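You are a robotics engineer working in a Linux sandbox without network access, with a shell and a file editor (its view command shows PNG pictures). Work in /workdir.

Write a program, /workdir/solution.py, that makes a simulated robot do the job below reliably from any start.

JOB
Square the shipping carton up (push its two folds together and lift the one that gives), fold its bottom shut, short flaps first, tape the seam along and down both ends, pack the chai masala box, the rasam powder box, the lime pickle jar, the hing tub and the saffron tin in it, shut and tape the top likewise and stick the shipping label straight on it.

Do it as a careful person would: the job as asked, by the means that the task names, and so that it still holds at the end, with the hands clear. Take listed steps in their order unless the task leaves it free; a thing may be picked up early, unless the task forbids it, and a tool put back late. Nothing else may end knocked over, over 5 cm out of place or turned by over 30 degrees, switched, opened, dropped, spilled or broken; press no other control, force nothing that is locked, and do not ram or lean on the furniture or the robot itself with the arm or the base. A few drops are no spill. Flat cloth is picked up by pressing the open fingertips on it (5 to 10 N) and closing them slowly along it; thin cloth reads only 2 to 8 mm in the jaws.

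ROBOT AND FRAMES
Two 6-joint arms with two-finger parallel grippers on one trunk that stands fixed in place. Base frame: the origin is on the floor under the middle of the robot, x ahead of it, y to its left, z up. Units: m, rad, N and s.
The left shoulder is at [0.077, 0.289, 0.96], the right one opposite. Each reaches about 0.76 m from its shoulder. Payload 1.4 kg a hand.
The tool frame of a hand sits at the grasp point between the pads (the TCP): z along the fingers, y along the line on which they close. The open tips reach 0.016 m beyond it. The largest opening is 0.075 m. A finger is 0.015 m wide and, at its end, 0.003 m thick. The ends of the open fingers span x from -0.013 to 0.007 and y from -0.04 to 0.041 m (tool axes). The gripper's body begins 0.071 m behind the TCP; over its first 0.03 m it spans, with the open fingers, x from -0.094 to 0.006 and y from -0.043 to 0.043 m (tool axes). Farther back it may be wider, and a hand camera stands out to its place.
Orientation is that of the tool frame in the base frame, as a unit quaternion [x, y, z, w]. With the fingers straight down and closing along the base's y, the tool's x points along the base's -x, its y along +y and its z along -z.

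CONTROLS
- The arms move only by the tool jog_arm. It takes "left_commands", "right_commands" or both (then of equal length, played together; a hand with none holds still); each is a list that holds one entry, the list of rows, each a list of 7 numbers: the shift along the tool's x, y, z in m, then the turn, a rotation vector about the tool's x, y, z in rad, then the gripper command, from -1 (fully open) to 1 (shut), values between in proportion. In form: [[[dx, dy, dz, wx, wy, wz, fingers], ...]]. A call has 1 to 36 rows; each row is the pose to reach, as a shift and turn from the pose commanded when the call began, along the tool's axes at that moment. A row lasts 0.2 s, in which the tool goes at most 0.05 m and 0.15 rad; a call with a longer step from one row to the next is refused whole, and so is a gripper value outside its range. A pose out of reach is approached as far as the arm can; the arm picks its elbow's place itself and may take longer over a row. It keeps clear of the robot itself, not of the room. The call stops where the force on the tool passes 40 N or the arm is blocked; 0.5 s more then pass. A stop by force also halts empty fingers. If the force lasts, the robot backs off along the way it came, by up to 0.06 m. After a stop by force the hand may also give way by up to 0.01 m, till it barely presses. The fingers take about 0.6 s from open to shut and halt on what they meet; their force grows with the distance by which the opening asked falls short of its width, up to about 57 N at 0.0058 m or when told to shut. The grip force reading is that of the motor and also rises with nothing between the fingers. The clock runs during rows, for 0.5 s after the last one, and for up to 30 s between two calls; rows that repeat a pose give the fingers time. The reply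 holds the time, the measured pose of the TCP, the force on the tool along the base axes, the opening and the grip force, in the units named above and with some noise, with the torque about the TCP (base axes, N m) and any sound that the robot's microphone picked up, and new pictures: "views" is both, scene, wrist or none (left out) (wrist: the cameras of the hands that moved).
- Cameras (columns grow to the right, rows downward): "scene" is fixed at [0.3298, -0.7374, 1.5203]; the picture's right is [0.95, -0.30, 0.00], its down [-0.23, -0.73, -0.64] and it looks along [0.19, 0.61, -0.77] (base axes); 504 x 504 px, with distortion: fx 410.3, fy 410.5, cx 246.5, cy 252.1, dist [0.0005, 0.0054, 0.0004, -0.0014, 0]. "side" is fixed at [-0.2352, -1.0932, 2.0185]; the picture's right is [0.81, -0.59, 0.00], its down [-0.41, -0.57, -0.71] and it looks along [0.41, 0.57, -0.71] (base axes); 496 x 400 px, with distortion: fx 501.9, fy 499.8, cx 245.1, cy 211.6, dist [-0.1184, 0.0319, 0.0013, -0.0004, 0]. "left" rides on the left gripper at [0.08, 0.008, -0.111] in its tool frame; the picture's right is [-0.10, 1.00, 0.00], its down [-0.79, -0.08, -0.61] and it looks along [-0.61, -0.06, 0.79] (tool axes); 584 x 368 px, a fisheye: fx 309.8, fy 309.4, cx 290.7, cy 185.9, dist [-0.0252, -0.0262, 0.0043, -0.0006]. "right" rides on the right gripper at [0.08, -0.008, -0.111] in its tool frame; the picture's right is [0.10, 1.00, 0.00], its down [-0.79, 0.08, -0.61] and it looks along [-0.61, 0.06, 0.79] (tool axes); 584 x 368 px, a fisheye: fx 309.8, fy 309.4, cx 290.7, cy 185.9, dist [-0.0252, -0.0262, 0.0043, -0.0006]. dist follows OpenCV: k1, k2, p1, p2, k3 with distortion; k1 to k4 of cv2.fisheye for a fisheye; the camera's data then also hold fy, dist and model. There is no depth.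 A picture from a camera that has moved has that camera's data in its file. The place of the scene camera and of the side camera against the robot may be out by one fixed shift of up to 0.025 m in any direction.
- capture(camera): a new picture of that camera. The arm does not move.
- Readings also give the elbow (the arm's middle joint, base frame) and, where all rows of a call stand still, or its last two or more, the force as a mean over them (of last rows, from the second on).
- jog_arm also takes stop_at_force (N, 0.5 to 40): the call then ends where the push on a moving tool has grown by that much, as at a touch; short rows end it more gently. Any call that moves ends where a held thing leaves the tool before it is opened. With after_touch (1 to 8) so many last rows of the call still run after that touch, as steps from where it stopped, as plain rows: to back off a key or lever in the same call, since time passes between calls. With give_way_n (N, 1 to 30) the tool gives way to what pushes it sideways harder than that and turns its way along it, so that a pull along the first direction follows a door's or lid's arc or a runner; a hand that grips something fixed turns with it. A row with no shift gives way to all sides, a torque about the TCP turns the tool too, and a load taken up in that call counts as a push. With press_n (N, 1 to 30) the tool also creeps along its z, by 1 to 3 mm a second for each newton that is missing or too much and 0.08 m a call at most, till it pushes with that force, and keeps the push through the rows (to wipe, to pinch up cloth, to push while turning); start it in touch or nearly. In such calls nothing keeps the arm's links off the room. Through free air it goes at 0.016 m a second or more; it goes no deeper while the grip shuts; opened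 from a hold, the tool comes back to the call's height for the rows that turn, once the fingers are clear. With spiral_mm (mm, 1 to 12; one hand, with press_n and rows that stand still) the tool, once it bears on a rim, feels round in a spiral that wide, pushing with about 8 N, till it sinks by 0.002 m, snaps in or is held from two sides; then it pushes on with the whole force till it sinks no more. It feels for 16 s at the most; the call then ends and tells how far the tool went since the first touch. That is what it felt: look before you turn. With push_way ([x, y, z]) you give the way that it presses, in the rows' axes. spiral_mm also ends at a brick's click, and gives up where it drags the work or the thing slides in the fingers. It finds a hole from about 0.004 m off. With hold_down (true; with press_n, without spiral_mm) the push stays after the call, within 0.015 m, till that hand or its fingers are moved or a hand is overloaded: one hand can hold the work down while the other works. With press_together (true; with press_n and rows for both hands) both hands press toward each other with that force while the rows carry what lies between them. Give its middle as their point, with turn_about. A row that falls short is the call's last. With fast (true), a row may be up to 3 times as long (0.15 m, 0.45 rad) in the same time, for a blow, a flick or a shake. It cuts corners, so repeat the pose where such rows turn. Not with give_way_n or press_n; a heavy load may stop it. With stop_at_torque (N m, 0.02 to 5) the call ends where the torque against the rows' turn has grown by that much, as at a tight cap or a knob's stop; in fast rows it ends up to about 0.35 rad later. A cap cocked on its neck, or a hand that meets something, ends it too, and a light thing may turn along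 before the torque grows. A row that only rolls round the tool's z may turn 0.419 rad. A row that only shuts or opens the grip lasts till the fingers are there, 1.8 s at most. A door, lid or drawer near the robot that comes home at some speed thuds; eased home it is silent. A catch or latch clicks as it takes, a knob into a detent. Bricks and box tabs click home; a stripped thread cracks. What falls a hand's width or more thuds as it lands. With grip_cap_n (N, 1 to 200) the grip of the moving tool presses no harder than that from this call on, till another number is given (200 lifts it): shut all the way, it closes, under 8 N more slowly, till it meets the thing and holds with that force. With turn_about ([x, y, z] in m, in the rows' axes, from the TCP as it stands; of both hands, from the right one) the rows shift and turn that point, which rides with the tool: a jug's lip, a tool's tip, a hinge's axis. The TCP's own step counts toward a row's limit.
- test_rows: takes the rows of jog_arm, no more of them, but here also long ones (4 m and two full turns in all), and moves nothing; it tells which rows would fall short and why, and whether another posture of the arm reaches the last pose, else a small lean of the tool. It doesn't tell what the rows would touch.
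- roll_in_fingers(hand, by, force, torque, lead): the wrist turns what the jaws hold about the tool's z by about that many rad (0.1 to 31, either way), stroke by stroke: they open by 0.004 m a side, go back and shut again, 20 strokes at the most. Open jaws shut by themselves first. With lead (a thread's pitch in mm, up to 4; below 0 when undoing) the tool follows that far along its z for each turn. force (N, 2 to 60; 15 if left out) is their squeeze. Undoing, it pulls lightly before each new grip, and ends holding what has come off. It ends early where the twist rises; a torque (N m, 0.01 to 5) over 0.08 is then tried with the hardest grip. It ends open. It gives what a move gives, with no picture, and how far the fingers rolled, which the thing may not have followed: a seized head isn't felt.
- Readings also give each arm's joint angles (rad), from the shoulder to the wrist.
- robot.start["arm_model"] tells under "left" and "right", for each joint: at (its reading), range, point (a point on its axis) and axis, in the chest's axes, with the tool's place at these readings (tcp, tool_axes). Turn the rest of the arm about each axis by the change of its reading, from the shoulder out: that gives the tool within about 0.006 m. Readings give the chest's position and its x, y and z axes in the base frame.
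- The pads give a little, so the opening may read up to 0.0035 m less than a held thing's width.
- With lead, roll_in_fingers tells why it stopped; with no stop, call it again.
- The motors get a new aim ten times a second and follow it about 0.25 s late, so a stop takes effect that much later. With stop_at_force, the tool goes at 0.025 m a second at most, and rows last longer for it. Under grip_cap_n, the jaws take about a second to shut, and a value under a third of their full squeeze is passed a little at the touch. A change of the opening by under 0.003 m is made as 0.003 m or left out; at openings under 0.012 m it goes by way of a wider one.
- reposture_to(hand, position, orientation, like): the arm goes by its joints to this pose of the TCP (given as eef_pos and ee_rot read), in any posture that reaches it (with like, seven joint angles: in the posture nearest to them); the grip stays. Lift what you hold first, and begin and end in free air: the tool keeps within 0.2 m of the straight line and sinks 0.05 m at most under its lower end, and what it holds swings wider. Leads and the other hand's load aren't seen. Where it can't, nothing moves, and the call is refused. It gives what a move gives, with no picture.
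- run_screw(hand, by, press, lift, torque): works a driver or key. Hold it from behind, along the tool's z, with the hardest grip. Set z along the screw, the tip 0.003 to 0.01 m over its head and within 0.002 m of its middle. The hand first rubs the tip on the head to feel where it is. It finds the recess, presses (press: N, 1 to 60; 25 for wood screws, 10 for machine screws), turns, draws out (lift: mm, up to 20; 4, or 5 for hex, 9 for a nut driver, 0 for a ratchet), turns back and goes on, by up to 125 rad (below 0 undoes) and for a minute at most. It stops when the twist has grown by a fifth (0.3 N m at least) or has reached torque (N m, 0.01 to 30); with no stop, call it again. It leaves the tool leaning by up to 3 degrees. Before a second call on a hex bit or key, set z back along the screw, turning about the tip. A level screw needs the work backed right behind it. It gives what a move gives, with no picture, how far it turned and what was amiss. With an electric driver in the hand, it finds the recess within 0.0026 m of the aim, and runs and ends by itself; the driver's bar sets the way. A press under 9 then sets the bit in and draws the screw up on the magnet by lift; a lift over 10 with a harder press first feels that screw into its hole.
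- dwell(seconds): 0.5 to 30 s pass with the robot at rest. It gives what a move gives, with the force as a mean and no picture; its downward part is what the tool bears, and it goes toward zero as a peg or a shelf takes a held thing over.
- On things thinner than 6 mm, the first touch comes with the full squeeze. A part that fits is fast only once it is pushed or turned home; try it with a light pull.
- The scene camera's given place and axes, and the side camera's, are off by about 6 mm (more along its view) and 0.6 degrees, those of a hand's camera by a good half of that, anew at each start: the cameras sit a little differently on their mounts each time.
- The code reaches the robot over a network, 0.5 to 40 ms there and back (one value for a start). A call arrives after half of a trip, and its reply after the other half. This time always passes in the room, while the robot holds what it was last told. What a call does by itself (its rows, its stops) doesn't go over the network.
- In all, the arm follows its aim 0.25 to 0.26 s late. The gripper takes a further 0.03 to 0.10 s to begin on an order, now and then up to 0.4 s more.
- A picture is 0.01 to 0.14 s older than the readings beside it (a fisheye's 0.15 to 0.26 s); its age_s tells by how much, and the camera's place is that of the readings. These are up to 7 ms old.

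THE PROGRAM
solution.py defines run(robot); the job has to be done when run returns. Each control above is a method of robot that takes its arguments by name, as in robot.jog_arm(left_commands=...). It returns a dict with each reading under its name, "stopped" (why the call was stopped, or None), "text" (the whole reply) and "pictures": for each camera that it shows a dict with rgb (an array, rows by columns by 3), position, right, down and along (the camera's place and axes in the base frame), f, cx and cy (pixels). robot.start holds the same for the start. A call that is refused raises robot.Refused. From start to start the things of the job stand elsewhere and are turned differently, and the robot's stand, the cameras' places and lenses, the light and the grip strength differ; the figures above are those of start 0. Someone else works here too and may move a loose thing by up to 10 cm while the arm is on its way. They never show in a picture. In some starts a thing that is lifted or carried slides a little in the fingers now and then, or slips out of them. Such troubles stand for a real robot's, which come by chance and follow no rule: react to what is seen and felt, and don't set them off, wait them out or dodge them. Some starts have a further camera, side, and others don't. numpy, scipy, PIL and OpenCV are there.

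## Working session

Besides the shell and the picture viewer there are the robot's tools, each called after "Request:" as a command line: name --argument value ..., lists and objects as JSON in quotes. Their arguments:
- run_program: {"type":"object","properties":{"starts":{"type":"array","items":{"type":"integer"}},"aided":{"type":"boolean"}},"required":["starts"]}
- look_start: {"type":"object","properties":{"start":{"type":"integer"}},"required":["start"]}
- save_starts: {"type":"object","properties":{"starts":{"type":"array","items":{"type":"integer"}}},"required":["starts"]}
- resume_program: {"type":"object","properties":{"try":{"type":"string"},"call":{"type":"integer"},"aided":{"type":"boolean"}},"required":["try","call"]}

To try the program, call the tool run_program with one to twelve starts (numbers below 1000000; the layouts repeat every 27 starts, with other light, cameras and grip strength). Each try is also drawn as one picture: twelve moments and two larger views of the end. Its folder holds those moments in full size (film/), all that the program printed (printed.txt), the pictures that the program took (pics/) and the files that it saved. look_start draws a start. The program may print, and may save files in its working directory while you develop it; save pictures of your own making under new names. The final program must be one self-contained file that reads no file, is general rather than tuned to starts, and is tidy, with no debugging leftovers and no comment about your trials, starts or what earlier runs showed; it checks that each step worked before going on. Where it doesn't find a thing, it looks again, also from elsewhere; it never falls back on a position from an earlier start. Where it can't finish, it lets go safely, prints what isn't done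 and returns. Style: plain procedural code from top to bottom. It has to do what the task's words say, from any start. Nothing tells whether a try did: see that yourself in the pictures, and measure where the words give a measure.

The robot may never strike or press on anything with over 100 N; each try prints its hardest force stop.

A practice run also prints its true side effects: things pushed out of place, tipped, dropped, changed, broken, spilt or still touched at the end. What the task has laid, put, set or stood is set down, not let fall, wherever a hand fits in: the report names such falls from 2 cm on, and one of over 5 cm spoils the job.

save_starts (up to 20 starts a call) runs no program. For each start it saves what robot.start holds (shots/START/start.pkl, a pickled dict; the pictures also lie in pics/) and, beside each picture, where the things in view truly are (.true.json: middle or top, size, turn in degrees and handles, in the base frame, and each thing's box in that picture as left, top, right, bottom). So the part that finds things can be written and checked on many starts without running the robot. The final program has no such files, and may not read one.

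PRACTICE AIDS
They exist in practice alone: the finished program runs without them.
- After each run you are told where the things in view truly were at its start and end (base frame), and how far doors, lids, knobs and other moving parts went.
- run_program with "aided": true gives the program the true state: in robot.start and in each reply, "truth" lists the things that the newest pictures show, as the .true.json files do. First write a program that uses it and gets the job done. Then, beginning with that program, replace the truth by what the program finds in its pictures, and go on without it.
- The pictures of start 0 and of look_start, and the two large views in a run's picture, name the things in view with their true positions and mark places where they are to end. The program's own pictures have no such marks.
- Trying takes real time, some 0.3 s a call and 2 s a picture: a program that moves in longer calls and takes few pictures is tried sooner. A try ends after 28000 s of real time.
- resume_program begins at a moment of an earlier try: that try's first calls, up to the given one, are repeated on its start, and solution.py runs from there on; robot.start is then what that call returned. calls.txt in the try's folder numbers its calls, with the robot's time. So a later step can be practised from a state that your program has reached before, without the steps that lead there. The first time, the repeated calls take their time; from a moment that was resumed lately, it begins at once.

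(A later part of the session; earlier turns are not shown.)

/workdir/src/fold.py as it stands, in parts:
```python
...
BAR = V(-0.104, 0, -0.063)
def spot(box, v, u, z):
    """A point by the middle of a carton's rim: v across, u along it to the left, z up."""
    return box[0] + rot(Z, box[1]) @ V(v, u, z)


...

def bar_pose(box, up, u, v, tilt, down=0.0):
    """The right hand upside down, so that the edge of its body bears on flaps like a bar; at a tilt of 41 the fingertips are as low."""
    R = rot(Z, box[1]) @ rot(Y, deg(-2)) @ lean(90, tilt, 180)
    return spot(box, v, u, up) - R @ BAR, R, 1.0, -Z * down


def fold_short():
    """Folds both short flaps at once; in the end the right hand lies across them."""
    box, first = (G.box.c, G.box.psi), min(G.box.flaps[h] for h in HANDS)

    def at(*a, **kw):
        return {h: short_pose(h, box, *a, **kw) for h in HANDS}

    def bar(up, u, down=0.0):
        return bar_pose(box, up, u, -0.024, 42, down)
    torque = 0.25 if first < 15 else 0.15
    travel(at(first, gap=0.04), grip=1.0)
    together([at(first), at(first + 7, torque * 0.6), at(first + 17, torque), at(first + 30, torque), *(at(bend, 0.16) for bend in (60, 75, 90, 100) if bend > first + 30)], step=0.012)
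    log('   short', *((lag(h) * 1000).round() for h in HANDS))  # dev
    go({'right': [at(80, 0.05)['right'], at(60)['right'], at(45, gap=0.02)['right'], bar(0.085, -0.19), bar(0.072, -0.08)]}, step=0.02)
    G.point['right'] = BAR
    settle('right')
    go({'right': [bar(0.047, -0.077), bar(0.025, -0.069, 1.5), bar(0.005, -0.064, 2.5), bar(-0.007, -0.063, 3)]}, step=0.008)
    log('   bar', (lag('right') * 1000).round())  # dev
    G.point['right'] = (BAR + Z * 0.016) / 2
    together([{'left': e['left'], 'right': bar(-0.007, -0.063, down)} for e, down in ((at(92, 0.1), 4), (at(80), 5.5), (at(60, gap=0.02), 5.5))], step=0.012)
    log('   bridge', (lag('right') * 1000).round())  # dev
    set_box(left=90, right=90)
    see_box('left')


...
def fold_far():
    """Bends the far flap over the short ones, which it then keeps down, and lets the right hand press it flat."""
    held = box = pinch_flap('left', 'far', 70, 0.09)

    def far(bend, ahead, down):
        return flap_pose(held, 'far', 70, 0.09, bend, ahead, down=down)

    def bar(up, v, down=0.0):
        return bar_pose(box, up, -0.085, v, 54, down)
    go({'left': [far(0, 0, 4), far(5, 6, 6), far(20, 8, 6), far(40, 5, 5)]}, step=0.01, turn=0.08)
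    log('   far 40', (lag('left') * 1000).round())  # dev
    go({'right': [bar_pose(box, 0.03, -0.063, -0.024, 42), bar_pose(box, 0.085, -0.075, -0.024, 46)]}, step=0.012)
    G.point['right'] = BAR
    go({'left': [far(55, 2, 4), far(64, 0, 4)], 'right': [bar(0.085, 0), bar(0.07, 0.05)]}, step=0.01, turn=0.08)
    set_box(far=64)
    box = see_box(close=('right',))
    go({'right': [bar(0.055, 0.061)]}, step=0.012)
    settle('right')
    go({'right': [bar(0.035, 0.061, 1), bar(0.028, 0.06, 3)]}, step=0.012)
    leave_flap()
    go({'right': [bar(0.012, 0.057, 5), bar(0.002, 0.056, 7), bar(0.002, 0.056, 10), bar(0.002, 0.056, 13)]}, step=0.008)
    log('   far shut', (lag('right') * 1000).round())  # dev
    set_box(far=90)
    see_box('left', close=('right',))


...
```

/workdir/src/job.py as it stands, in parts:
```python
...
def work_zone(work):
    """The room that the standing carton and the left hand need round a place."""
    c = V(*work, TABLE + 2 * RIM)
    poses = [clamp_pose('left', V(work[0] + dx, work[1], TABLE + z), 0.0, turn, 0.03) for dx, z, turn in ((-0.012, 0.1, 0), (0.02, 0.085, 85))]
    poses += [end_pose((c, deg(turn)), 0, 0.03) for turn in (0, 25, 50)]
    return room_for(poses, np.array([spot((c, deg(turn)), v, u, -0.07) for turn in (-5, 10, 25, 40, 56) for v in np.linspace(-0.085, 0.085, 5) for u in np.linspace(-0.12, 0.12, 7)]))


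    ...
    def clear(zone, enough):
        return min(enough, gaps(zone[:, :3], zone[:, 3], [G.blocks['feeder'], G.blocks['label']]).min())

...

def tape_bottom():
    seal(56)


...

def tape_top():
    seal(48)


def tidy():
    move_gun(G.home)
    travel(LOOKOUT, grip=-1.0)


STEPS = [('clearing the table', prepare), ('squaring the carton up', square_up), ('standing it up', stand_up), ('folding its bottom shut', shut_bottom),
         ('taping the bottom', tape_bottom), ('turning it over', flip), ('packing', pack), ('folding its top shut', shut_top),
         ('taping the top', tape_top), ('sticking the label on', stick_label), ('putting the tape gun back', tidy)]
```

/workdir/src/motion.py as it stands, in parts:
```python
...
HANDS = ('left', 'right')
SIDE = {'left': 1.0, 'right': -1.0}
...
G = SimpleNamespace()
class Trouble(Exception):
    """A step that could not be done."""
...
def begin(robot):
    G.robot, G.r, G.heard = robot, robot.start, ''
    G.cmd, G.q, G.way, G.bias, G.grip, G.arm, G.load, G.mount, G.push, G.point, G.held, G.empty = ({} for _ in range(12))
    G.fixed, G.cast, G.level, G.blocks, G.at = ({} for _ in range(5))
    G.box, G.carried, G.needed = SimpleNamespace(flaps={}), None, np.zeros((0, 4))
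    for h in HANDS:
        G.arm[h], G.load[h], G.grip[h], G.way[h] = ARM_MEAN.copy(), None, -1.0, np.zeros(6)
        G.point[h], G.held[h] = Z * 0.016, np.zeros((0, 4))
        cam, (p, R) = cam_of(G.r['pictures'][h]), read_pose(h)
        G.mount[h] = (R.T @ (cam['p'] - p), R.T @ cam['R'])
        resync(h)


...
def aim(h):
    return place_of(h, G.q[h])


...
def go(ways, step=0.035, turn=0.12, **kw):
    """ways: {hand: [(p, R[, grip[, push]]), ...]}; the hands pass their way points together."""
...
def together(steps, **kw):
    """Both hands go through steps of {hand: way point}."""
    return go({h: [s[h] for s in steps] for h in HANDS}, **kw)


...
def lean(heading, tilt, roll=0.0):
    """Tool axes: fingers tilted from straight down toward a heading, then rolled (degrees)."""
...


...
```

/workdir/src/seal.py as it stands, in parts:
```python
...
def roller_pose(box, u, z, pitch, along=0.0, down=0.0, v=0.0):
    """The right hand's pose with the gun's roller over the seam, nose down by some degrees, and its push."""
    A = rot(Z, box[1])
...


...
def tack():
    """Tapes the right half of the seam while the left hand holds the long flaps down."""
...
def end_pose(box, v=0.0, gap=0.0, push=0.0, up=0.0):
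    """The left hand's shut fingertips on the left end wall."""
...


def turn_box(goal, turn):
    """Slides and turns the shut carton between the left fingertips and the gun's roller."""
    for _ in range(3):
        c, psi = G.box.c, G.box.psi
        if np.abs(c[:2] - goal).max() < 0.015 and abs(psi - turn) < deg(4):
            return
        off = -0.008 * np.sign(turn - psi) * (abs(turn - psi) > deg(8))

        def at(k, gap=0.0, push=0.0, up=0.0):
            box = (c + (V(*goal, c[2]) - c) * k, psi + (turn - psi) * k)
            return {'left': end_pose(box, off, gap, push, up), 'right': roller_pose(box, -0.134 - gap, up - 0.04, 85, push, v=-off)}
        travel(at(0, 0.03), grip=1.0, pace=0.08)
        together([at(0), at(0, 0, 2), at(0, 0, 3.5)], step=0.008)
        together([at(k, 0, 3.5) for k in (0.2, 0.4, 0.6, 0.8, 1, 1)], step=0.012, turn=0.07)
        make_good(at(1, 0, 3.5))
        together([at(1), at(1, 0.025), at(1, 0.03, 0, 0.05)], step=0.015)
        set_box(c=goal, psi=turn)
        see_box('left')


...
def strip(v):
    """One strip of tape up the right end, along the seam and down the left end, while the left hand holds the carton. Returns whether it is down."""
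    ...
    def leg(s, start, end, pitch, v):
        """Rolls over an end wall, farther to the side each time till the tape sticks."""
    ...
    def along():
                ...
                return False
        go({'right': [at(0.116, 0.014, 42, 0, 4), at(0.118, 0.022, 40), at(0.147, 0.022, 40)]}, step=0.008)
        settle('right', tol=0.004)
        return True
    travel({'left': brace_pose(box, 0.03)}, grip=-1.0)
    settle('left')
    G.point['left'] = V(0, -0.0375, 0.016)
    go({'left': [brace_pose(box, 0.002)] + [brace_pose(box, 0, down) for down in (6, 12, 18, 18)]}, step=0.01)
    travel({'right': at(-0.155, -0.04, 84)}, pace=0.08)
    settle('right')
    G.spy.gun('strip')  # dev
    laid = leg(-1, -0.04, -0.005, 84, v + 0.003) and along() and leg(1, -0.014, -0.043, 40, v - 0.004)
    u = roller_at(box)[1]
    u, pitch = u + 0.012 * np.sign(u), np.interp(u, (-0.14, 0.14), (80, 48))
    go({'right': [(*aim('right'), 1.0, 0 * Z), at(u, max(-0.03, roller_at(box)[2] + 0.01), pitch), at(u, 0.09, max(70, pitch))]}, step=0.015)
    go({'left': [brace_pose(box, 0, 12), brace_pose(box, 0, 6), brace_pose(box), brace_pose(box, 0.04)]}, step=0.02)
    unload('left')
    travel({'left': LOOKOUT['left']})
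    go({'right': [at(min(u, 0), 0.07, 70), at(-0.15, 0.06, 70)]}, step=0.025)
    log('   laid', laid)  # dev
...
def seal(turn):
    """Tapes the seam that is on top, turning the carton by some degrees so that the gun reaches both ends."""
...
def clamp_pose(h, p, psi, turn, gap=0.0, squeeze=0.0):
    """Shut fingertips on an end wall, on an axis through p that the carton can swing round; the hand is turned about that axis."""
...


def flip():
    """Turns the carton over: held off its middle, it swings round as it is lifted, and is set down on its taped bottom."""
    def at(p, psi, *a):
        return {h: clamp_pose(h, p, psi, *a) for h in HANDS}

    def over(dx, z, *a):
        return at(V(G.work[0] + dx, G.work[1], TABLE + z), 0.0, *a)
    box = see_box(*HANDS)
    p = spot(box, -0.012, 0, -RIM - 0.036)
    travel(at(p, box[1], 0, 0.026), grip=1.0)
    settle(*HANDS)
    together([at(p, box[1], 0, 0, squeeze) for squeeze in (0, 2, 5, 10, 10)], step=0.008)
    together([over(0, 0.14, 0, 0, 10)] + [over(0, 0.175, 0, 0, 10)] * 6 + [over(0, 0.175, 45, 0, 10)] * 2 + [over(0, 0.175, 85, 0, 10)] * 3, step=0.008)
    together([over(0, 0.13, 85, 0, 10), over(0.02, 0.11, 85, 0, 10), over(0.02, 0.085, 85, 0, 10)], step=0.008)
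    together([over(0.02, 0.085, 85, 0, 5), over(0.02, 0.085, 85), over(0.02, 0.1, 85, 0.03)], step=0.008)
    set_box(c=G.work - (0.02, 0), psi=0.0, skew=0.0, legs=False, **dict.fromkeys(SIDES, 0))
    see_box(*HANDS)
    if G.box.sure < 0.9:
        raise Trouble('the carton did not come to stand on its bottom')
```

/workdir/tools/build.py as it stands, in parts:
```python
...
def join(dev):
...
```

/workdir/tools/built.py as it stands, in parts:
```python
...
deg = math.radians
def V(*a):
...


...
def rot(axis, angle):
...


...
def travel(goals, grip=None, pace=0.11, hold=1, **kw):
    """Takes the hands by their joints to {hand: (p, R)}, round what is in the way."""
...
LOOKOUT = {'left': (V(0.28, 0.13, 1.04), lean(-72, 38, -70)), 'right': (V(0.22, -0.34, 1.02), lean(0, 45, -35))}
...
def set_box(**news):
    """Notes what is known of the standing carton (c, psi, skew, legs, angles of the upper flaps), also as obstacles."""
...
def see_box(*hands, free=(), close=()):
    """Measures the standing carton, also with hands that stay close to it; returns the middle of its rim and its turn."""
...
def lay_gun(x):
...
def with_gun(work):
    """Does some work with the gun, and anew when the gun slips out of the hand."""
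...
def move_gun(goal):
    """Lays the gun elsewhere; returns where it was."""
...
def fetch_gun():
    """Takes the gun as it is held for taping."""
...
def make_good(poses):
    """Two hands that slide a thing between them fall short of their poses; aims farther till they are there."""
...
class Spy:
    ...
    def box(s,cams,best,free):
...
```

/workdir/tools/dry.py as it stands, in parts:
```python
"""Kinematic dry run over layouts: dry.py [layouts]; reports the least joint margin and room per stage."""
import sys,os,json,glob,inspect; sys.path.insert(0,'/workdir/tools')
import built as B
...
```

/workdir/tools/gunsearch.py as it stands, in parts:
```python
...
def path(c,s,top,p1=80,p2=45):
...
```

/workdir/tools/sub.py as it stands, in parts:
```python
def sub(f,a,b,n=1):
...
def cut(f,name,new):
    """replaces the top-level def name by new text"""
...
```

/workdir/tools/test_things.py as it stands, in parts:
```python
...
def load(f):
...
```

```bash
cd /workdir; python3 - <<'E'
import sys; sys.path.insert(0,'/workdir/tools')
from sub import *
cut('seal.py','turn_box','''def gun_clamp(box, off, gap=0.0, push=0.0, up=0.0):
    """The shut carton between the left fingertips and the gun's roller, which are off its middle so as to turn it."""
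    return {'left': end_pose(box, off, gap, push, up), 'right': roller_pose(box, -0.134 - gap, up - 0.04, 85, push, v=-off)}


def finger_clamp(box, off, gap=0.0, push=0.0, up=0.0):
    """The open carton between both hands' fingertips."""
    return {h: clamp_pose(h, spot(box, SIDE[h] * off, 0, up - 0.045), box[1], 85, gap, push) for h in HANDS}


def taping_turn(x):
    """The carton's turn at which the gun reaches both its ends, by how far out it stands."""
    return deg(46 + 200 * (x - 0.43))


def slide_box(clamp, turn=lambda x: 0.0):
    """Slides the carton to the work place and turns it."""
    for attempt in range(4):
        c, psi, goal = G.box.c, G.box.psi, turn(G.work[0])
        if np.abs(c[:2] - G.work).max() < 0.015 + 0.008 * attempt * (2 - G.box.legs) and abs(psi - turn(c[0])) < deg(4 + attempt):
            return
        off = -0.008 * np.sign(goal - psi) * (abs(goal - psi) > deg(8))

        def at(k, *a):
            return clamp((c + (V(*G.work, c[2]) - c) * k, psi + (goal - psi) * k), off, *a)
        travel(at(0, 0.03), grip=1.0, pace=0.08)
        together([at(0), at(0, 0, 2), at(0, 0, 3.5)], step=0.008)
        together([at(k, 0, 3.5) for k in (0.2, 0.4, 0.6, 0.8, 1, 1)], step=0.012, turn=0.07)
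        make_good(at(1, 0, 3.5))
        together([at(1), at(1, 0.025), at(1, 0.03, 0, 0.05)], step=0.015)
        set_box(c=G.work, psi=goal)
        see_box(*(h for h in HANDS if not G.load[h]))
''')
cut('seal.py','seal','''def seal():
    """Tapes the seam that is on top; for that the carton is turned so that the gun reaches both ends."""
    def work():
        fetch_gun()
        if not tacked:
            tacked.append(tack())
        if not any(laid):
            slide_box(gun_clamp, taping_turn)
            laid.append(strip(tacked[0]))
        if any(laid) and G.box.legs:
            slide_box(gun_clamp)
        lay_gun(G.rack)
    tacked, laid = [], []
    for _ in range(3):
        with_gun(work)
        if any(laid):
            return
    raise Trouble('the tape is not down all along')
''')
sub('seal.py',"""        raise Trouble('the carton did not come to stand on its bottom')""","""        raise Trouble('the carton did not come to stand on its bottom')
    slide_box(finger_clamp)""")
sub('seal.py',"travel({'right': at(-0.155, -0.04, 84)}, pace=0.08)","travel({'right': at(-0.155, -0.036, 84)}, pace=0.08)")
sub('seal.py',"leg(-1, -0.04, -0.005, 84, v + 0.003) and along() and leg(1, -0.014, -0.043, 40, v - 0.004)","leg(-1, -0.036, -0.005, 84, v + 0.003) and along() and leg(1, -0.012, -0.038, 40, v - 0.004)")
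sub('fold.py','''def bar_pose(box, up, u, v, tilt, down=0.0):''','''def bar_pose(box, up, u, v, tilt, down=0.0, back=2):''')
sub('fold.py',"rot(Y, deg(-2)) @ lean(90, tilt, 180)\n    return spot(box, v, u, up) - R @ BAR","rot(Y, deg(-back)) @ lean(90, tilt, 180)\n    return spot(box, v, u, up) - R @ BAR")
sub('fold.py',"return bar_pose(box, up, u, -0.024, 42, down)","return bar_pose(box, up, u, -0.022, 42, down, 5)")
sub('fold.py',"((at(92, 0.1), 4), (at(80), 5.5), (at(60, gap=0.02), 5.5))","((at(92, 0.1), 3.5), (at(80), 4.5), (at(60, gap=0.02), 4.5))")
sub('fold.py',"[bar_pose(box, 0.03, -0.063, -0.024, 42), bar_pose(box, 0.085, -0.075, -0.024, 46)]","[bar_pose(box, 0.03, -0.063, -0.022, 42, 0, 5), bar_pose(box, 0.085, -0.075, -0.022, 46, 0, 5)]")
sub('job.py',"for turn in (0, 25, 50)]","for turn in (0, 25, 48)]")
sub('job.py',"for turn in (-5, 10, 25, 40, 56)","for turn in (-5, 10, 25, 40, 52)")
cut('job.py','tape_bottom','')
cut('job.py','tape_top','')
sub('job.py',"tape_bottom)","seal)"); sub('job.py',"tape_top)","seal)")
s=open('/workdir/src/job.py').read().rstrip('\n')
s+='''


def let_go():
    """Ends all pushing, sets down what the hands carry, puts the gun back and draws the hands clear."""
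    def leave(h):
        p, R = aim(h)
        grip = G.grip[h] if G.load[h] else min(G.grip[h], 0.0)
        go({h: [(p, R, grip, 0 * Z), (p, R), (p + Z * 0.04 - R[:, 2] * 0.02, R)]}, step=0.012)
    for step in (lambda: leave('right'), lambda: leave('left'), lambda: G.load['right'] and lay_gun(G.rack), set_aside, tidy):
        try:
            step()
        except (Trouble, G.robot.Refused) as trouble:
            print(f'While letting go: {trouble}.')


def run(robot):
    begin(robot)
    for i, (name, step) in enumerate(STEPS):
        try:
            step()
        except (Trouble, robot.Refused) as trouble:
            print(f'Stopped while {name}: {trouble}. Not done: {", ".join(name for name, _ in STEPS[i:])}.')
            let_go()
            return
    print('The carton is packed, taped and labelled.')
'''
open('/workdir/src/job.py','w').write(s)
cut('job.py','tidy','''def tidy():
    if G.home is not None:
        move_gun(G.home)
    travel(LOOKOUT, grip=-1.0)
''')
sub('motion.py',"G.box, G.carried, G.needed = SimpleNamespace(flaps={}), None, np.zeros((0, 4))","G.box, G.carried, G.home, G.needed = SimpleNamespace(flaps={}), None, None, np.zeros((0, 4))")
E
cat tools/dry.py; cat src/vision.py src/things.py src/calib.py
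```

```text
"""Kinematic dry run over layouts: dry.py [layouts]; reports the least joint margin and room per stage."""
import sys,os,json,glob,inspect; sys.path.insert(0,'/workdir/tools')
import built as B
from built import *
def truth(s):
    T={}
    for f in glob.glob(f'/workdir/shots/{s}/pics/*.true.json'):
        for t in json.load(open(f))['things']: T[t['name']]=t
    return T
class Quiet:
    def __getattr__(s,n): return lambda *a,**k: None
def dry(s,verbose=False,last=99):
    T=truth(s); st=pickle.load(open(f'/workdir/shots/{s}/start.pkl','rb')); G.__dict__.clear(); begin(SimpleNamespace(start=st)); G.r=dict(G.r); G.spy=Quiet(); G.watchers=[]; out=[]; worst={}; rows=[0]
    G.say=lambda *a: (out.append(' '.join(map(str,a))) if verbose or 'route' in str(a[0]) and a[2]>.005 or 'clear' in a[0] else None)
    b,l=T['shipping carton back wall'],T['shipping carton left wall']; u=unit((V(*l['centre'])-V(*b['centre']))*V(1,1,0)); flat=V(*(V(*b['centre'])+u*.085)[:2],math.atan2(u[1],u[0])-math.pi/2)
    def fdrive(track,again=0,**kw):
        who=[f.function for f in inspect.stack(0) if f.filename.endswith('built.py') and f.function not in('go','together','travel','fingers','settle','ease','rips','press','<genexpr>')][0]
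        for h,tr in track.items():
            for e in tr[::2]+tr[-1:]:
                q=e[0]; G.grip[h]=e[1]; p,R=place_of(h,q); m=min((q-LIM[:,0]).min(),(LIM[:,1]-q).min(),q[2]-.24017); P,r=balls(h,q)
                near={n:gaps(P[22*(n in('table','feeder','label')):],r[22*(n in('table','feeder','label')):],[bl]).min() for n,bl in G.blocks.items() if n[:5] not in('wall ','flap ','carto') and not(n=='table' and len(G.held[h])) and not (who in('pick','put') and n==getattr(G,'cur',None)) and not(who in('take_gun','lay_gun') and n in('gun','handle'))}
                o=other(h); M=whole(o,track[o][min(len(track[o])-1,[id(x) for x in tr].index(id(e)))][0] if o in track else G.q[o]); near['mate']=(np.linalg.norm(P[:,None]-M[0],axis=2)-r[:,None]-M[1]).min()
                n=min(near,key=near.get); w=worst.setdefault((stage[0],who,h[0]),[9,9,'',''])
                if m<w[0]: w[0]=m; w[3]=f'j{np.argmin(np.minimum(q-LIM[:,0]-V(0,0,.205,0,0,0),LIM[:,1]-q))+1}'+(f' {q.round(2)} {p.round(3)}' if 'Q' in os.environ else '')
                if near[n]<w[1]: w[1:3]=near[n],n
            G.q[h]=tr[-1][0]
        rows[0]+=len(tr)+2.5; G.heard+='rip'
        w=getattr(G,'want',.0215); G.r.update(left_width=w if who in('pick','put') else .003,right_width=.0215 if who=='take_gun' else .003,left_grasp_force=58,right_grasp_force=58)
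        return True
    B.drive=fdrive; B.pose=aim; B.settle=lambda *a,**k:None; B.dwell=lambda t:None; B.snap=lambda n:None
    def cal():
        G.empty={h:45 for h in HANDS}; G.q={h:solve(h,*LOOKOUT[h])[0] for h in HANDS}; return flat
    B.calibrate=cal
    edge=EDGE.get(s%27,(.3,.4,-.76,.72))
    B.find_edge=lambda c,ax,lo,hi,al: edge[0] if ax==0 else edge[1] if lo>0 else edge[2]
    B.find_leaflet=lambda c: V(edge[3],-.22,0)
    def thing(c,n,*a):
        G.cur=n
        if n in G.at: return G.at[n]
        t=T.get({'gun':'red tape gun','label':'shipping label'}.get(n,n)) or dict(centre=(flat[0],flat[1]-.32),yaw=10)
        return V(*t['centre'][:2],deg(wrap(t['yaw']+90*(n=='label'))))
    B.spot_thing=B.find_good=thing; B.find_label=lambda c,*a: G.at['label']; B.match=lambda c,sh,x,*a:(x,1,1)
    def sflat(g):
        look(*HANDS); G.blocks['carton']=block((*g[:2],TABLE+.007),g[2],(.272,.41,.014)); return V(*g)
    def sbox(*hands,free=(),close=()):
        look(*hands); G.box.sure=1
        for k in free:
            if k in('far','near') : G.box.flaps[k]=90
        return set_box()
    B.see_flat=sflat; B.see_box=sbox; B.see_lying=lambda g:(look(*HANDS) and g,1)
    ocrack,opick=ORIG; B.crack=lambda *a: ocrack(*a) or True
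    def fpick(name,choose):
        def ch(x):
            g=choose(x); G.cur=name
            if g: G.want=g[3]-.001
            return g
        return opick(name,ch)
    B.pick=fpick; stage=[0]
    def fplaces():
        OP()
        if 'WORK' in os.environ: G.work=V(*eval(os.environ['WORK']))
    B.choose_places=fplaces
    def freach(h,p,R):
        q=OR(h,p,R)
        if G.eased>EE:
            who=[f.function for f in inspect.stack(0) if f.filename.endswith('built.py') and f.function not in('go','together','travel','fingers','settle','ease','rips','press','<genexpr>','<dictcomp>')][0]
            k=f'{stage[0]}:{who}/{h[0]}'; eased[k]=max(eased.get(k,0),G.eased)
        return q
    B.reach=freach; eased={}
    try:
        for i,(n,f) in enumerate(STEPS[:last+1]): stage[0]=i; f()
    except Trouble as e: out.append(f'TROUBLE {e} '+str({n[:4]:G.at[n].round(2).tolist() for n in (*GOODS,'label')}))
    bad=[f'{k[0]}:{k[1]}/{k[2]}'+(f' m{v[0]:.2f}{v[3]}' if v[0]<MM else '')+(f' {v[2]}{v[1]*1e3:.0f}' if v[1]<GG else '') for k,v in worst.items() if v[0]<MM or v[1]<GG]
    print(s,vars(G).get('bench'),vars(G).get('work'),f'{rows[0]*.2:.0f}s','|',', '.join(bad),'| eased',' '.join(f'{k}={v}' for k,v in eased.items())); [print('     ',o) for o in out]
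ORIG=(B.crack,B.pick); OP=B.choose_places; OR=B.reach; EE=int(os.environ.get('EE',2)); MM=float(os.environ.get('MM',.085)); GG=float(os.environ.get('GG',.002))
EDGE=pickle.load(open('/workdir/data/edges.pkl','rb')) if os.path.exists('/workdir/data/edges.pkl') else {}
if __name__=='__main__':
    for s in map(int,sys.argv[1:]): dry(s,'V' in os.environ,int(os.environ.get('LAST',99)))
from space import *
from scipy.ndimage import map_coordinates
from scipy.optimize import least_squares

LONG, WIDE, FLAP, CARD = 0.24, 0.17, 0.085, 0.004


def snap(name):
    """A new picture, with the balls of the white arm links and of what the right hand holds, which hide things."""
    G.r = {**G.r, **G.robot.capture(camera=name)}
    arms = {h: np.column_stack(whole(h, joints(h))) for h in HANDS}
    return dict(view(name), arms=np.vstack([arms['left'][-9:], arms['right'][-9:], arms['right'][-12 - len(G.held['right']):-12]]))


def unhidden(cam):
    """One where a picture is not covered by the arms, else zero."""
    mask = np.ones(cam['rgb'].shape[:2], np.float32)
    for ball in cam.get('arms', ()):
        ray = ball[:3] - cam['p']
        if ray @ cam['R'][:, 2] > ball[3] + 0.03:
            rim = drum(0, 0, ball[3] * 1.1, 0, 0) @ frame(ray, cam['R'][:, 1]).T
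            cv2.fillConvexPoly(mask, cv2.convexHull(np.clip(project(cam, ball[:3] + rim), -3e3, 3e3).astype(np.int32)), 0)
    return mask


def cuboid(x0, x1, y0, y1, z0, z1):
    return np.array([(x, y, z) for x in (x0, x1) for y in (y0, y1) for z in (z0, z1)])


def drum(x, y, r, z0, z1):
    return np.array([(x + r * math.cos(a), y + r * math.sin(a), z) for a in np.arange(16) * math.pi / 8 for z in (z0, z1)])


def learn_cast(cam):
    """The camera's colour cast, taken from the grey table top."""
    P = np.array([[x, y, TABLE] for x in np.arange(0.34, 0.8, 0.01) for y in np.arange(-0.7, 0.36, 0.01)])
    px = project(cam, P)
    im = cv2.GaussianBlur(cam['rgb'].astype(np.float32), (0, 0), 1.5)
    px = px[in_view(cam, px, 5)].astype(int)
    c = np.log(im[px[:, 1], px[:, 0]] + 4)
    d = np.stack([c[:, 0] - c[:, 1], c[:, 2] - c[:, 1]], 1)[(c[:, 1] > math.log(80)) & (c[:, 1] < math.log(195))]
    d = d[(d[:, 0] - d[:, 1] < 0.33) & (np.abs(d) < 0.25).all(1)]
    m = np.median(d, 0)
    m = np.median(d[np.abs(d - m).max(1) < 0.05], 0)
    G.cast[cam['name']] = np.exp(-V(m[0], 0, m[1])).astype(np.float32)


def in_view(cam, px, border):
    H, W = cam['rgb'].shape[:2]
    return (px[..., 0] > border) & (px[..., 0] < W - 1 - border) & (px[..., 1] > border) & (px[..., 1] < H - 1 - border)


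def brown(cam):
    """Adds white-balanced colour maps to a view; returns red minus blue, which is about zero on the table."""
    if 'brown' not in cam:
        im = cv2.GaussianBlur(cam['rgb'].astype(np.float32), (0, 0), 0.7) * G.cast[cam['name']]
        lg = np.log(im + 4)
        cam.update(im=im, brown=im[..., 0] - im[..., 2], rb=lg[..., 0] - lg[..., 2], rg=lg[..., 0] - lg[..., 1])
    return cam['brown']


def is_card(rb, rg):
    return (rb > 0.32) & (rb < 0.9) & (rg > 0.09) & (rg < 0.36) & (rg < 0.62 * rb)


def sample(img, px):
    return map_coordinates(img, [px[..., 1], px[..., 0]], order=1, mode='nearest')


def flat_edges(m=(0.136, 0.132, 0.003, 0.003)):
    """Outline of the flat carton's upper face: points, edge directions, outward directions (x to the top, y to the left fold)."""
    lo, sh, g1, g2 = m
    def z(y):
        return 0.0139 - max(0.0, y - 0.035) * 0.035
    segs = []
    for s in (-1, 1):
        segs += [((s * lo, -0.205 + g1), (s * lo, 0.035 - g1), s * X), ((s * sh, 0.035 + g2), (s * sh, 0.205 - g2), s * X),
                 ((s * 0.053, -0.205 + g1), (s * lo, -0.205 + g1), -Y), ((s * 0.05, 0.205 - g2), (s * sh, 0.205 - g2), Y)]
    segs += [((-0.049, -0.205), (0.049, -0.205), -Y), ((-0.045, 0.205), (0.045, 0.205), Y)]
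    P, D, N = [], [], []
    for (a, b, n), k in zip(segs, [14, 10, 6, 6] * 2 + [6, 6]):
        a, b = V(*a, z(a[1])), V(*b, z(b[1]))
        for t in (np.arange(k) + 0.5) / k:
            P.append(a + (b - a) * t)
            D.append(unit(b - a))
            N.append(n)
    return np.array(P), np.array(D), np.array(N)


def find_edges(cam, P, D, N, reach):
    """Searches across each projected edge for the step from card to something else."""
    f = brown(cam)
    px = project(cam, P)
    t = project(cam, P + D * 0.002) - px
    n = np.stack([t[:, 1], -t[:, 0]], 1) / (np.linalg.norm(t, axis=1, keepdims=True) + 1e-9)
    n *= np.sign(((project(cam, P + N * 0.002) - px) * n).sum(1) + 1e-12)[:, None]
    s = np.arange(-reach - 4, reach + 4.01, 0.5)
    Q = px[:, None] + n[:, None] * s[None, :, None]
    v = sample(f, Q)
    g = v[:, :-4] - v[:, 4:]
    k = np.arange(8, len(s) - 8)
    inner, outer = Q[:, k - 6], Q[:, k + 8]
    rb, rg = sample(cam['rb'], inner), sample(cam['rg'], inner)
    card = is_card(rb, rg)
    score = g[:, k - 2] * card * (1 - 0.4 * np.abs(s[k]) / (reach + 1))
    best = score.argmax(1)
    i, j = np.arange(len(P)), k[best] - 2
    a, b, c = g[i, j - 1], g[i, j], g[i, j + 1]
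    off = s[k[best]] + 0.25 * np.clip((a - c) / np.minimum(a - 2 * b + c, -1e-6), -2, 2)
    hit = px + n * off[:, None]
    inside = sample(f, hit - n * 3)
    far = sample(cam['im'][..., 1], hit + n * 7)
    ok = (score[i, best] > 0.2 * inside) & (inside > 18) & (far > 0.42 * sample(cam['im'][..., 1], hit - n * 3))
    ok &= in_view(cam, hit, 4) & (((P - cam['p']) @ cam['R'][:, 2]) > 0.02)
    return ok, hit, n


def ground(x0, x1, y0, y1, z, cell):
    xs, ys = np.arange(x0, x1, cell), np.arange(y0, y1, cell)
    return np.stack([*np.meshgrid(xs, ys, indexing='ij'), np.full((len(xs), len(ys)), z)], -1)


def find_flat(cams):
    """Place (x, y, turn) of the flat carton from whole pictures, or None."""
    P = ground(0.1, 0.95, -0.7, 0.3, TABLE + 0.012, 0.005)
    vote = np.zeros(P.shape[:2], np.float32)
    for cam in cams:
        brown(cam)
        px = project(cam, P)
        rb, rg, g = sample(cam['rb'], px), sample(cam['rg'], px), sample(cam['im'][..., 1], px)
        vote += in_view(cam, px, 2) * (g > 60) * (is_card(rb, rg) * 1.0 - (np.abs(rb) < 0.15) * (g < 200))
    k = np.arange(-56, 57) * 0.005
    a, b = np.meshgrid(k, k, indexing='ij')
    best = (0, None)
    for t in np.radians(np.arange(-90, 90, 2)):
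        u, v = np.abs(a * math.cos(t) + b * math.sin(t)), np.abs(b * math.cos(t) - a * math.sin(t))
        inner, outer = (u < 0.134) & (v < 0.204), (u < 0.164) & (v < 0.234)
        score = cv2.filter2D(vote, -1, (inner * 2.0 - outer).astype(np.float32) / outer.sum(), borderType=cv2.BORDER_CONSTANT)
        i = np.unravel_index(score.argmax(), score.shape)
        if score[i] > best[0]:
            best = (score[i], V(*P[i][:2], t))
    return best[1] if best[0] > 0.35 * len(cams) else None


def slot_side(cam, flat):
    """Positive if the dark slots between the flaps lie on the side where the model has them."""
    def dark(y):
        P = np.array([[[s * u, y + d, 0.012] for d in np.arange(-0.014, 0.0141, 0.001)] for s in (-1, 1) for u in np.linspace(0.062, 0.122, 7)])
        px = project(cam, V(*flat[:2], TABLE) + P @ rot(Z, flat[2]).T)
        g, ok = sample(cam['im'][..., 1], px), is_card(sample(cam['rb'], px), sample(cam['rg'], px)) & in_view(cam, px, 2)
        return ((1 - g.min(1) / np.median(g, 1)) * (ok[:, 0] & ok[:, -1])).sum()
    return dark(0.035) - dark(-0.035)


def nudged(cam, x):
    return dict(cam, p=cam['p'] + x[:3], R=turned(x[3:6]) @ cam['R'])


def sight_flat(cam, flat, reaches=(36, 28, 18, 10, 5, 3)):
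    """The camera's place in the flat carton's frame, with the root of its information matrix, or None."""
    brown(cam)
    P, D, N = flat_edges()
    A = rot(Z, flat[2])
    cam, x = dict(cam, p=A.T @ (cam['p'] - V(*flat[:2], TABLE)), R=A.T @ cam['R']), np.zeros(6)
    for reach in reaches:
        ok, hit, n = find_edges(nudged(cam, x), P, D, N, reach)
        if ok.sum() < 25:
            return None
        fit = least_squares(lambda x: np.r_[((project(nudged(cam, x), P[ok]) - hit[ok]) * n[ok]).sum(1), x * reach / V(.2, .2, .2, 1, 1, 1)],
                            x, loss='cauchy', f_scale=max(0.4, reach / 8), max_nfev=12)
        x = fit.x
    good = np.abs(fit.fun[:-6]) < 1.0
    if good.sum() < 40 or good.mean() < 0.75:
        return None
    cam = nudged(cam, x)
    keep = np.nonzero(ok)[0][good]
    J = np.stack([((project(nudged(cam, e * 1e-5), P[keep]) - project(cam, P[keep])) * n[keep]).sum(1) / 1e-5 for e in np.eye(6)], 1)
    cov = np.linalg.inv(J.T @ J + np.eye(6)) * 1.5 ** 2 + np.diag(V(.0008, .0008, .0008, .002, .002, .002) ** 2)
    return cam['p'], cam['R'], np.linalg.cholesky(np.linalg.inv(cov)).T


def finger_tip(cams):
    """Picture place of the shut fingertips; only the gripper is dark in all of a hand's pictures."""
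    g = np.percentile([c['rgb'][110:200, 250:335].astype(np.float32).mean(2) for c in cams], 70, axis=0)
    g = cv2.resize(g, None, fx=4, fy=4, interpolation=cv2.INTER_LINEAR)
    body = g < (np.median(g[300:, 140:200]) + np.median(g[:60])) / 2
    n, lab = cv2.connectedComponents(body.astype(np.uint8))
    body = lab == np.bincount(lab[-1][lab[-1] > 0]).argmax()
    top = int(np.argmax(body.sum(1) >= 16))
    return V(250 + (np.nonzero(body[top + 6:top + 18])[1].mean() + 0.5) / 4 - 0.5, 110 + top / 4 - 0.5)


def adjust(shots, tips, flat):
    """Fits both arms' unknowns and the carton's place to the hand cameras' sightings of the flat carton."""
    def misfit(x):
        A, c = rot(Z, x[46]), V(x[44], x[45], TABLE)
        out = []
        for i, h in enumerate(HANDS):
            arm = x[22 * i:22 * i + 22]
            sag_of = np.r_[0, arm[6:10], 0]
            for s in shots:
                if s['name'] == h and s['seen']:
                    p, R = eye(h, *place_of(h, s['q'] + arm[:6] + sag_of * s['weight'] - BACKLASH * s['way'], arm), arm)
                    out.append(s['seen'][2] @ np.r_[A.T @ (p - c) - s['seen'][0], cv2.Rodrigues(A.T @ R @ s['seen'][1].T)[0].ravel()])
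            p, R = eye(h, np.zeros(3), np.eye(3), arm)
            out.append((project(dict(tips[h][0], p=p, R=R), V(0.0055, 0, 0.016)) - tips[h][1]) / 1.0)
            out.append((arm - ARM_MEAN) / ARM_SPREAD)
            out.append((place_of(h, usual[h] + arm[:6] + sag_of * load[h], arm)[0] - fk(h, usual[h])[0]) / 0.005)
        return np.concatenate(out)
    usual = {h: ik(h, root(h) * V(1, 0.5, 0) + V(0.36, 0, 0.85), lean(0, 15))[0] for h in HANDS}
    load = {h: weight(h, usual[h]) for h in HANDS}
    for s in shots:
        s['weight'] = weight(s['name'], s['q'])
    fit = least_squares(misfit, np.r_[G.arm['left'], G.arm['right'], flat], loss='soft_l1', f_scale=2.0, x_scale=np.r_[ARM_SPREAD, ARM_SPREAD, .01, .01, .02], max_nfev=10)
    G.arm = {'left': fit.x[:22], 'right': fit.x[22:44]}
    for s in shots:
        s['p'], s['R'] = eye(s['name'], *place_of(s['name'], s['q'] + unseen(s['name'], s['q'], s['way'], G.arm[s['name']])))
    return fit.x[44:], math.sqrt((fit.fun ** 2).mean())
from calib import *
from scipy.optimize import minimize

# Least and greatest hue (degrees) and saturation of the colours that things are told by.
HUES = {'red': (-14, 9, 0.3, 1), 'orange': (10, 23, 0.55, 1), 'tape': (20, 38, 0.53, 1), 'card': (24, 41, 0.27, 0.9), 'yellow': (41, 58, 0.6, 1),
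        'cream': (42, 62, 0.22, 0.55), 'lime': (75, 124, 0.25, 1), 'green': (128, 168, 0.27, 1)}
# Length, breadth, height, whether it is round, and colours.
GOODS = {'hing tub': (0.04, 0.04, 0.062, True, 'yellow red'), 'saffron tin': (0.046, 0.046, 0.036, True, 'red'),
         'lime pickle jar': (0.052, 0.052, 0.07, True, 'lime cream'), 'chai masala box': (0.056, 0.034, 0.075, False, 'green'),
         'rasam powder box': (0.056, 0.034, 0.075, False, 'orange')}


def colours(cam):
    """A picture's pixels by colour."""
    if 'colours' not in cam:
        brown(cam)
        hue, sat, val = cv2.split(cv2.cvtColor(cam['im'] / 255, cv2.COLOR_RGB2HSV))
        hue = (hue + 40) % 360 - 40
        px = project(cam, ground(0.34, 0.72, -0.7, 0.34, TABLE, 0.006))
        px = px[in_view(cam, px, 2)].astype(int)
        s, v = sat[px[:, 1], px[:, 0]], val[px[:, 1], px[:, 0]]
        v = v[(s < 0.09) & (v > 0.33)]
        if len(v) > 600:
            G.level[cam['name']] = np.percentile(v, 60)
        level = G.level.get(cam['name'], 0.55)
        C = {name: (hue > a) & (hue < b) & (sat > c) & (sat <= d) & (val > 0.3 * level) for name, (a, b, c, d) in HUES.items()}
        C['red'] &= val > 0.65 * level
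        C['white'] = (sat < 0.25) & (val > min(1.35 * level, 0.92))
        C['paper'] = C['white'] | ((sat > 0.08) & (sat < 0.27) & (hue > 20) & (hue < 65) & (val > 1.05 * level))
        C['table'] = (sat < 0.12) & (val > 0.65 * level) & ~C['paper']
        C['dark'] = (sat < 0.35) & (val < 0.6 * level)
        cam['colours'] = C
    return cam['colours']


def votes(cam, kind):
    """Where a picture speaks for a thing (1) and against it (-1); kind is 'its colours / colours that cannot hide it'."""
    if kind not in cam:
        C = colours(cam)
        yes, no = (sum((C[name] for name in names.split()), np.zeros(cam['rgb'].shape[:2], np.float32)) > 0 for names in kind.split('/'))
        cam[kind] = cv2.GaussianBlur((yes.astype(np.float32) - (no & ~yes)) * unhidden(cam), (0, 0), 0.8)
    return cam[kind]


def placed(x, P):
    """Points of a thing that stands on the table at x = (x, y, turn)."""
    return V(x[0], x[1], TABLE) + np.asarray(P) @ rot(Z, x[2]).T


def sweep(cams, stamp, turns, area, avoid=()):
    """The place in an area at which some points [(kind, x, y, z)] of a thing best match the pictures."""
    cell, rim = 0.005, 0.005 * math.ceil(max(math.hypot(x, y) for _, x, y, _ in stamp) / 0.005 + 1)
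    maps = {}
    for kind, z in {(e[0], e[3]) for e in stamp}:
        P = ground(area[0] - rim, area[1] + rim, area[2] - rim, area[3] + rim, TABLE + z, cell)
        maps[kind, z] = 0
        for cam in cams:
            px = project(cam, P)
            maps[kind, z] += sample(votes(cam, kind), px) * (in_view(cam, px, 2) & ((P - cam['p']) @ cam['R'][:, 2] > 0))
    k = round(rim / cell)
    P = P[k:-k, k:-k]
    free = np.ones(P.shape[:2])
    for x, y, r in avoid:
        free *= np.hypot(P[..., 0] - x, P[..., 1] - y) > r
    best = (-1, None)
    for t in np.radians(turns):
        total = 0
        for kind, x, y, z in stamp:
            i, j = k + np.round(rot(Z, t)[:2, :2] @ V(x, y) / cell).astype(int)
            total = total + maps[kind, z][i:i + P.shape[0], j:j + P.shape[1]]
        total = cv2.GaussianBlur(total * free / len(stamp), (0, 0), 1.0)
        i = np.unravel_index(total.argmax(), total.shape)
        if total[i] > best[0]:
            best = (total[i], V(*P[i][:2], t))
    return best[1]


def windows(cams, parts, margin):
    """For each picture that shows the parts, the votes round them at a scale that suits their size."""
    out = []
    for cam in cams:
        P = np.vstack([np.vstack(lumps) for lumps in parts.values()])
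        if ((P - cam['p']) @ cam['R'][:, 2]).max() < 0.03:
            continue
        px, H, W = project(cam, P), *cam['rgb'].shape[:2]
        pad = margin * cam['f'][0] / np.linalg.norm(P.mean(0) - cam['p']) + 2
        lo, hi = np.maximum(px.min(0) - pad, 0).astype(int), np.minimum(px.max(0) + pad, (W, H)).astype(int)
        if (hi - lo).min() > 4:
            k = int(np.clip(400 / (hi - lo).max(), 1, 4))
            out.append((cam, lo, k, {kind: cv2.resize(votes(cam, kind)[lo[1]:hi[1], lo[0]:hi[0]], None, fx=k, fy=k) for kind in parts}))
    return out


def outlines(window, parts):
    """For each kind, a window's votes and the mask of the convex lumps of that kind."""
    cam, lo, k, crops = window
    for kind, lumps in parts.items():
        px = np.clip(((project(cam, np.vstack(lumps)) - lo + 0.5) * k - 0.5) * 16, -3e5, 3e5).astype(np.int32)
        mask, i = np.zeros(crops[kind].shape, np.uint8), 0
        for lump in lumps:
            cv2.fillConvexPoly(mask, cv2.convexHull(px[i:i + len(lump)]), 1, cv2.LINE_8, 4)
            i += len(lump)
        yield crops[kind], mask


def match(cams, shape, x, steps, margin=0.04):
    """Moves a shape's unknowns x till its outline best matches the pictures.

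    shape(x) gives {kind: [points of a convex lump]}. Returns x, the share of the votes inside the outline that
    speak for it, and the share of the outline that they fill in the best picture."""
    x, steps = np.array(x, float), np.array(steps, float)
    for scale in (1.0, 0.3):
        wins = windows(cams, shape(x), margin)
        if not wins:
            return x, 0.0, 0.0

        def lack(d):
            parts = shape(x + d * steps)
            return 2.0 * d @ d - sum(cv2.mean(crop, mask)[0] * cv2.countNonZero(mask) / w[2] ** 2 for w in wins for crop, mask in outlines(w, parts))
        simplex = np.vstack([np.zeros(len(x)), np.eye(len(x)) * scale]) - scale / (len(x) + 1)
        x = x + steps * minimize(lack, simplex[0], method='Nelder-Mead', options=dict(initial_simplex=simplex, xatol=0.03, fatol=1e9, maxfev=70 * len(x))).x
    tally = np.array([sum(V(np.maximum(crop[mask > 0], 0).sum(), np.abs(crop[mask > 0]).sum(), mask.sum()) for crop, mask in outlines(w, shape(x))) / w[2] ** 2 for w in wins])
    return x, tally[:, 0].sum() / (tally[:, 1].sum() + 1), (tally[:, 0] / (tally[:, 2] + 30)).max()


def find_good(cams, name, area=(0.2, 0.85, -0.35, 0.46)):
    """Place (x, y, turn) of one of the goods, or None."""
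    a, b, high, is_round, hues = GOODS[name]
    kind = hues + ' / table'
    own = hues.split()[0] + ' / table'
    stamp = [(kind, x, y, high * 0.5) for x, y in ((0.012, 0), (-0.012, 0), (0, 0.012), (0, -0.012))] + [(kind, 0, 0, high * 0.9), (kind, 0, 0, high * 0.1)]
    stamp += [(own, 0, 0, high * (0.95 if 'lime' in own else 0.2))] * 4
    avoid = [(*G.at[n][:2], 0.03) for n in GOODS if n != name and n in G.at]
    avoid += [(*placed(G.at['gun'], V(x, -0.01, 0))[:2], 0.06) for x in (-0.12, -0.05, 0.04) if 'gun' in G.at]
    x = sweep(cams, stamp, [0], area, avoid)
    body = drum(0, 0, a / 2, 0, high) if is_round else cuboid(-a / 2, a / 2, -b / 2, b / 2, 0, high)
    if is_round:
        x, pure, full = match(cams, lambda x: {kind: [placed((*x, 0), body)]}, x[:2], (0.008, 0.008), 0.02)
        x = V(*x, 0)
    else:
        x, pure, full = max((match(cams, lambda x: {kind: [placed(x, body)]}, (*x[:2], t), (0.008, 0.008, 0.5), 0.02) for t in (0, 1.05, 2.1)), key=lambda e: e[1] + e[2])
    log('   found', name, x.round(4), round(pure, 2), round(full, 2))  # dev
    return x if pure > 0.65 and full > 0.4 else None


def gun_shape(x):
    return {'tape red / table': [placed(x, drum(0.039, 0.008, 0.054, 0.005, 0.053))],
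            'red / table card': [placed(x, cuboid(-0.1535, -0.025, -0.029, -0.009, 0.013, 0.045)), placed(x, drum(0.039, 0.008, 0.038, 0.053, 0.055))]}


def find_gun(cams, area=(0.3, 0.8, -0.8, -0.3)):
    """Place (x, y, turn) of the tape gun as it lies on its side, or None."""
    stamp = [('red / table card', x, -0.019, 0.04) for x in (-0.14, -0.11, -0.08, -0.05)] + [('red / table card', 0.039, 0.008, 0.055)] * 2
    stamp += [('tape / table', 0.039 + 0.046 * math.cos(a), 0.008 + 0.046 * math.sin(a), 0.052) for a in (0, 1.6, 3.1, 4.7)]
    x, pure, full = match(cams, gun_shape, sweep(cams, stamp, range(-180, 180, 6), area), (0.006, 0.006, 0.06), 0.02)
    log('   found gun', x.round(4), round(pure, 2), round(full, 2))  # dev
    return x if pure > 0.8 and full > 0.4 else None


def find_label(cams, area=(0.35, 0.85, -0.15, 0.4)):
    """Middle and heading (from its free end into the feeder) of the label, or None."""
    stamp = [('white /', x, y, 0.075) for x in (-0.048, -0.024, 0, 0.024, 0.048) for y in (-0.03, 0.03)]
    stamp += [('/ white', x, y, 0.075) for x in (-0.048, -0.024, 0, 0.024, 0.048) for y in (-0.05, 0.05)]
    stamp += [('dark / white', 0.072, y, 0.075) for y in (-0.03, 0, 0.03)] + [('/ white', -0.07, y, 0.075) for y in (-0.03, 0, 0.03)]

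    def shape(x):
        return {'white / table': [placed(x, cuboid(-0.057, 0.057, -0.038, 0.038, 0.075, 0.075))]}
    avoid = [(*placed(G.at['leaflet'], V(x, y, 0))[:2], 0.09) for x in (0.05, 0.15) for y in np.linspace(-0.18, 0.18, 7)]
    x, pure, full = match(cams, shape, sweep(cams, stamp, range(-90, 90, 6), area, avoid), (0.005, 0.005, 0.08), 0.02)
    log('   found label', x.round(4), round(pure, 2), round(full, 2))  # dev
    return x if pure > 0.55 and full > 0.4 else None


def find_leaflet(cams):
    """Middle of the leaflet's front edge on the table, and the way it leans back."""
    stamp = [('paper / table', 0.02, y, 0.027) for y in np.linspace(-0.19, 0.19, 7)] + [('table / paper', -0.015, y, 0) for y in np.linspace(-0.19, 0.19, 7)]
    stamp += [('table / paper', 0.02, y, 0.027) for y in (-0.23, 0.23)]
    return sweep(cams, stamp, range(-24, 25, 2), (0.6, 0.95, -0.5, 0.1))


def find_edge(cams, axis, lo, hi, along):
    """Where along an axis (0 or 1), between lo and hi, the table top ends."""
    u, v = np.meshgrid(np.arange(min(lo, hi) - 0.016, max(lo, hi) + 0.016, 0.002), np.arange(*along, 0.01), indexing='ij')
    P = np.stack([*((u, v), (v, u))[axis], np.full(u.shape, TABLE)], -1)
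    step = 0
    for cam in cams:
        px = project(cam, P)
        top = sample(votes(cam, 'table /'), px)[::int(np.sign(hi - lo))]
        seen = (in_view(cam, px, 2) & ((P - cam['p']) @ cam['R'][:, 2] > 0))[::int(np.sign(hi - lo))]
        step = step + sum(((top[8 + k:len(top) - 8 + k] - top[8 - k:len(top) - 8 - k]) * (seen[16:] & seen[:-16])).sum(1) for k in (2, 4, 8))
    return u[::int(np.sign(hi - lo)), 0][8 + step.argmax()]
from vision import *

# Poses (place, heading, tilt, roll) from which the hands look at the flat carton to calibrate the arms.
SURVEY = {'left': [(0.55, 0.1, 0.91, -20, 20, 30), (0.28, 0.12, 0.92, -30, 0, 90), (0.33, 0.17, 0.91, -110, 50, -10),
                   (0.55, 0.08, 0.99, -60, 70, 80), (0.42, 0.1, 0.94, -20, 70, 70), (0.47, 0.08, 0.92, -10, 60, 60),
                   (0.29, 0.03, 1.0, -90, 60, -70), (0.39, 0.16, 0.94, -100, 50, -110), (0.41, 0.08, 0.94, -110, 10, -120)],
          'right': [(0.33, -0.19, 0.91, -120, 10, -90), (0.46, -0.19, 1.06, 30, 50, 110), (0.31, -0.54, 0.91, 100, 10, 110),
                    (0.5, -0.44, 0.91, 60, 50, 10), (0.33, -0.35, 0.91, 70, 50, 10), (0.29, -0.4, 0.98, 40, 0, -40),
                    (0.58, -0.31, 1.07, -20, 30, -110), (0.41, -0.39, 0.91, 10, 60, -60), (0.39, -0.39, 0.92, -30, 40, -70)]}


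def locate_flat():
    """The flat carton as the fixed camera sees it now, or None."""
    cam = snap('scene')
    flat = find_flat([cam])
    if flat is not None and slot_side(cam, flat) < 0:
        flat[2] += math.pi
    return flat


def place_fixed(name, flat):
    """Corrects a fixed camera's place by its view of the flat carton."""
    cam = snap(name)
    seen = sight_flat(cam, flat)
    if seen:
        A, c = rot(Z, flat[2]), V(*flat[:2], TABLE)
        gap = np.r_[seen[0] - A.T @ (cam['p'] - c), rotvec(seen[1] @ cam['R'].T @ A)]
        W = seen[2].T @ seen[2]
        x = np.linalg.solve(W + np.diag(V(.015, .015, .015, .008, .008, .008) ** -2), W @ gap)
        G.fixed[name] = (cam['p'] + A @ x[:3], turned(A @ x[3:]) @ cam['R'])


def calibrate():
    """Calibrates arms and cameras on the flat carton; returns the carton's place."""
    for name in G.r['pictures']:
        learn_cast(view(name))
    G.watchers = [name for name in G.r['pictures'] if name not in HANDS]
    flat = locate_flat()
    shots = []
    for i in range(len(SURVEY['left'])):
        swing({h: (V(*SURVEY[h][i][:3]), lean(*SURVEY[h][i][3:])) for h in HANDS}, grip=1.0, hold=2, views='wrist')
        shots += [view(h) for h in HANDS]
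    G.empty = {h: G.r[h + '_grasp_force'] for h in HANDS}
    for s in shots:
        s['seen'] = sight_flat(s, flat)
    own = {h: [s for s in shots if s['name'] == h] for h in HANDS}
    flat, rms = adjust(shots, {h: (own[h][0], finger_tip(own[h])) for h in HANDS}, flat)
    log('calibrated', flat, rms, [sum(s['seen'] is not None for s in own[h]) for h in HANDS], G.empty)  # dev
    G.spy.framed(flat)  # dev
    for h in HANDS:
        resync(h)
    swing({'left': (V(0.3, 0.2, 1.0), lean(-20, 25)), 'right': (V(0.28, -0.42, 1.0), lean(-20, 20))})
    for name in G.watchers:
        place_fixed(name, flat)
    return flat
```

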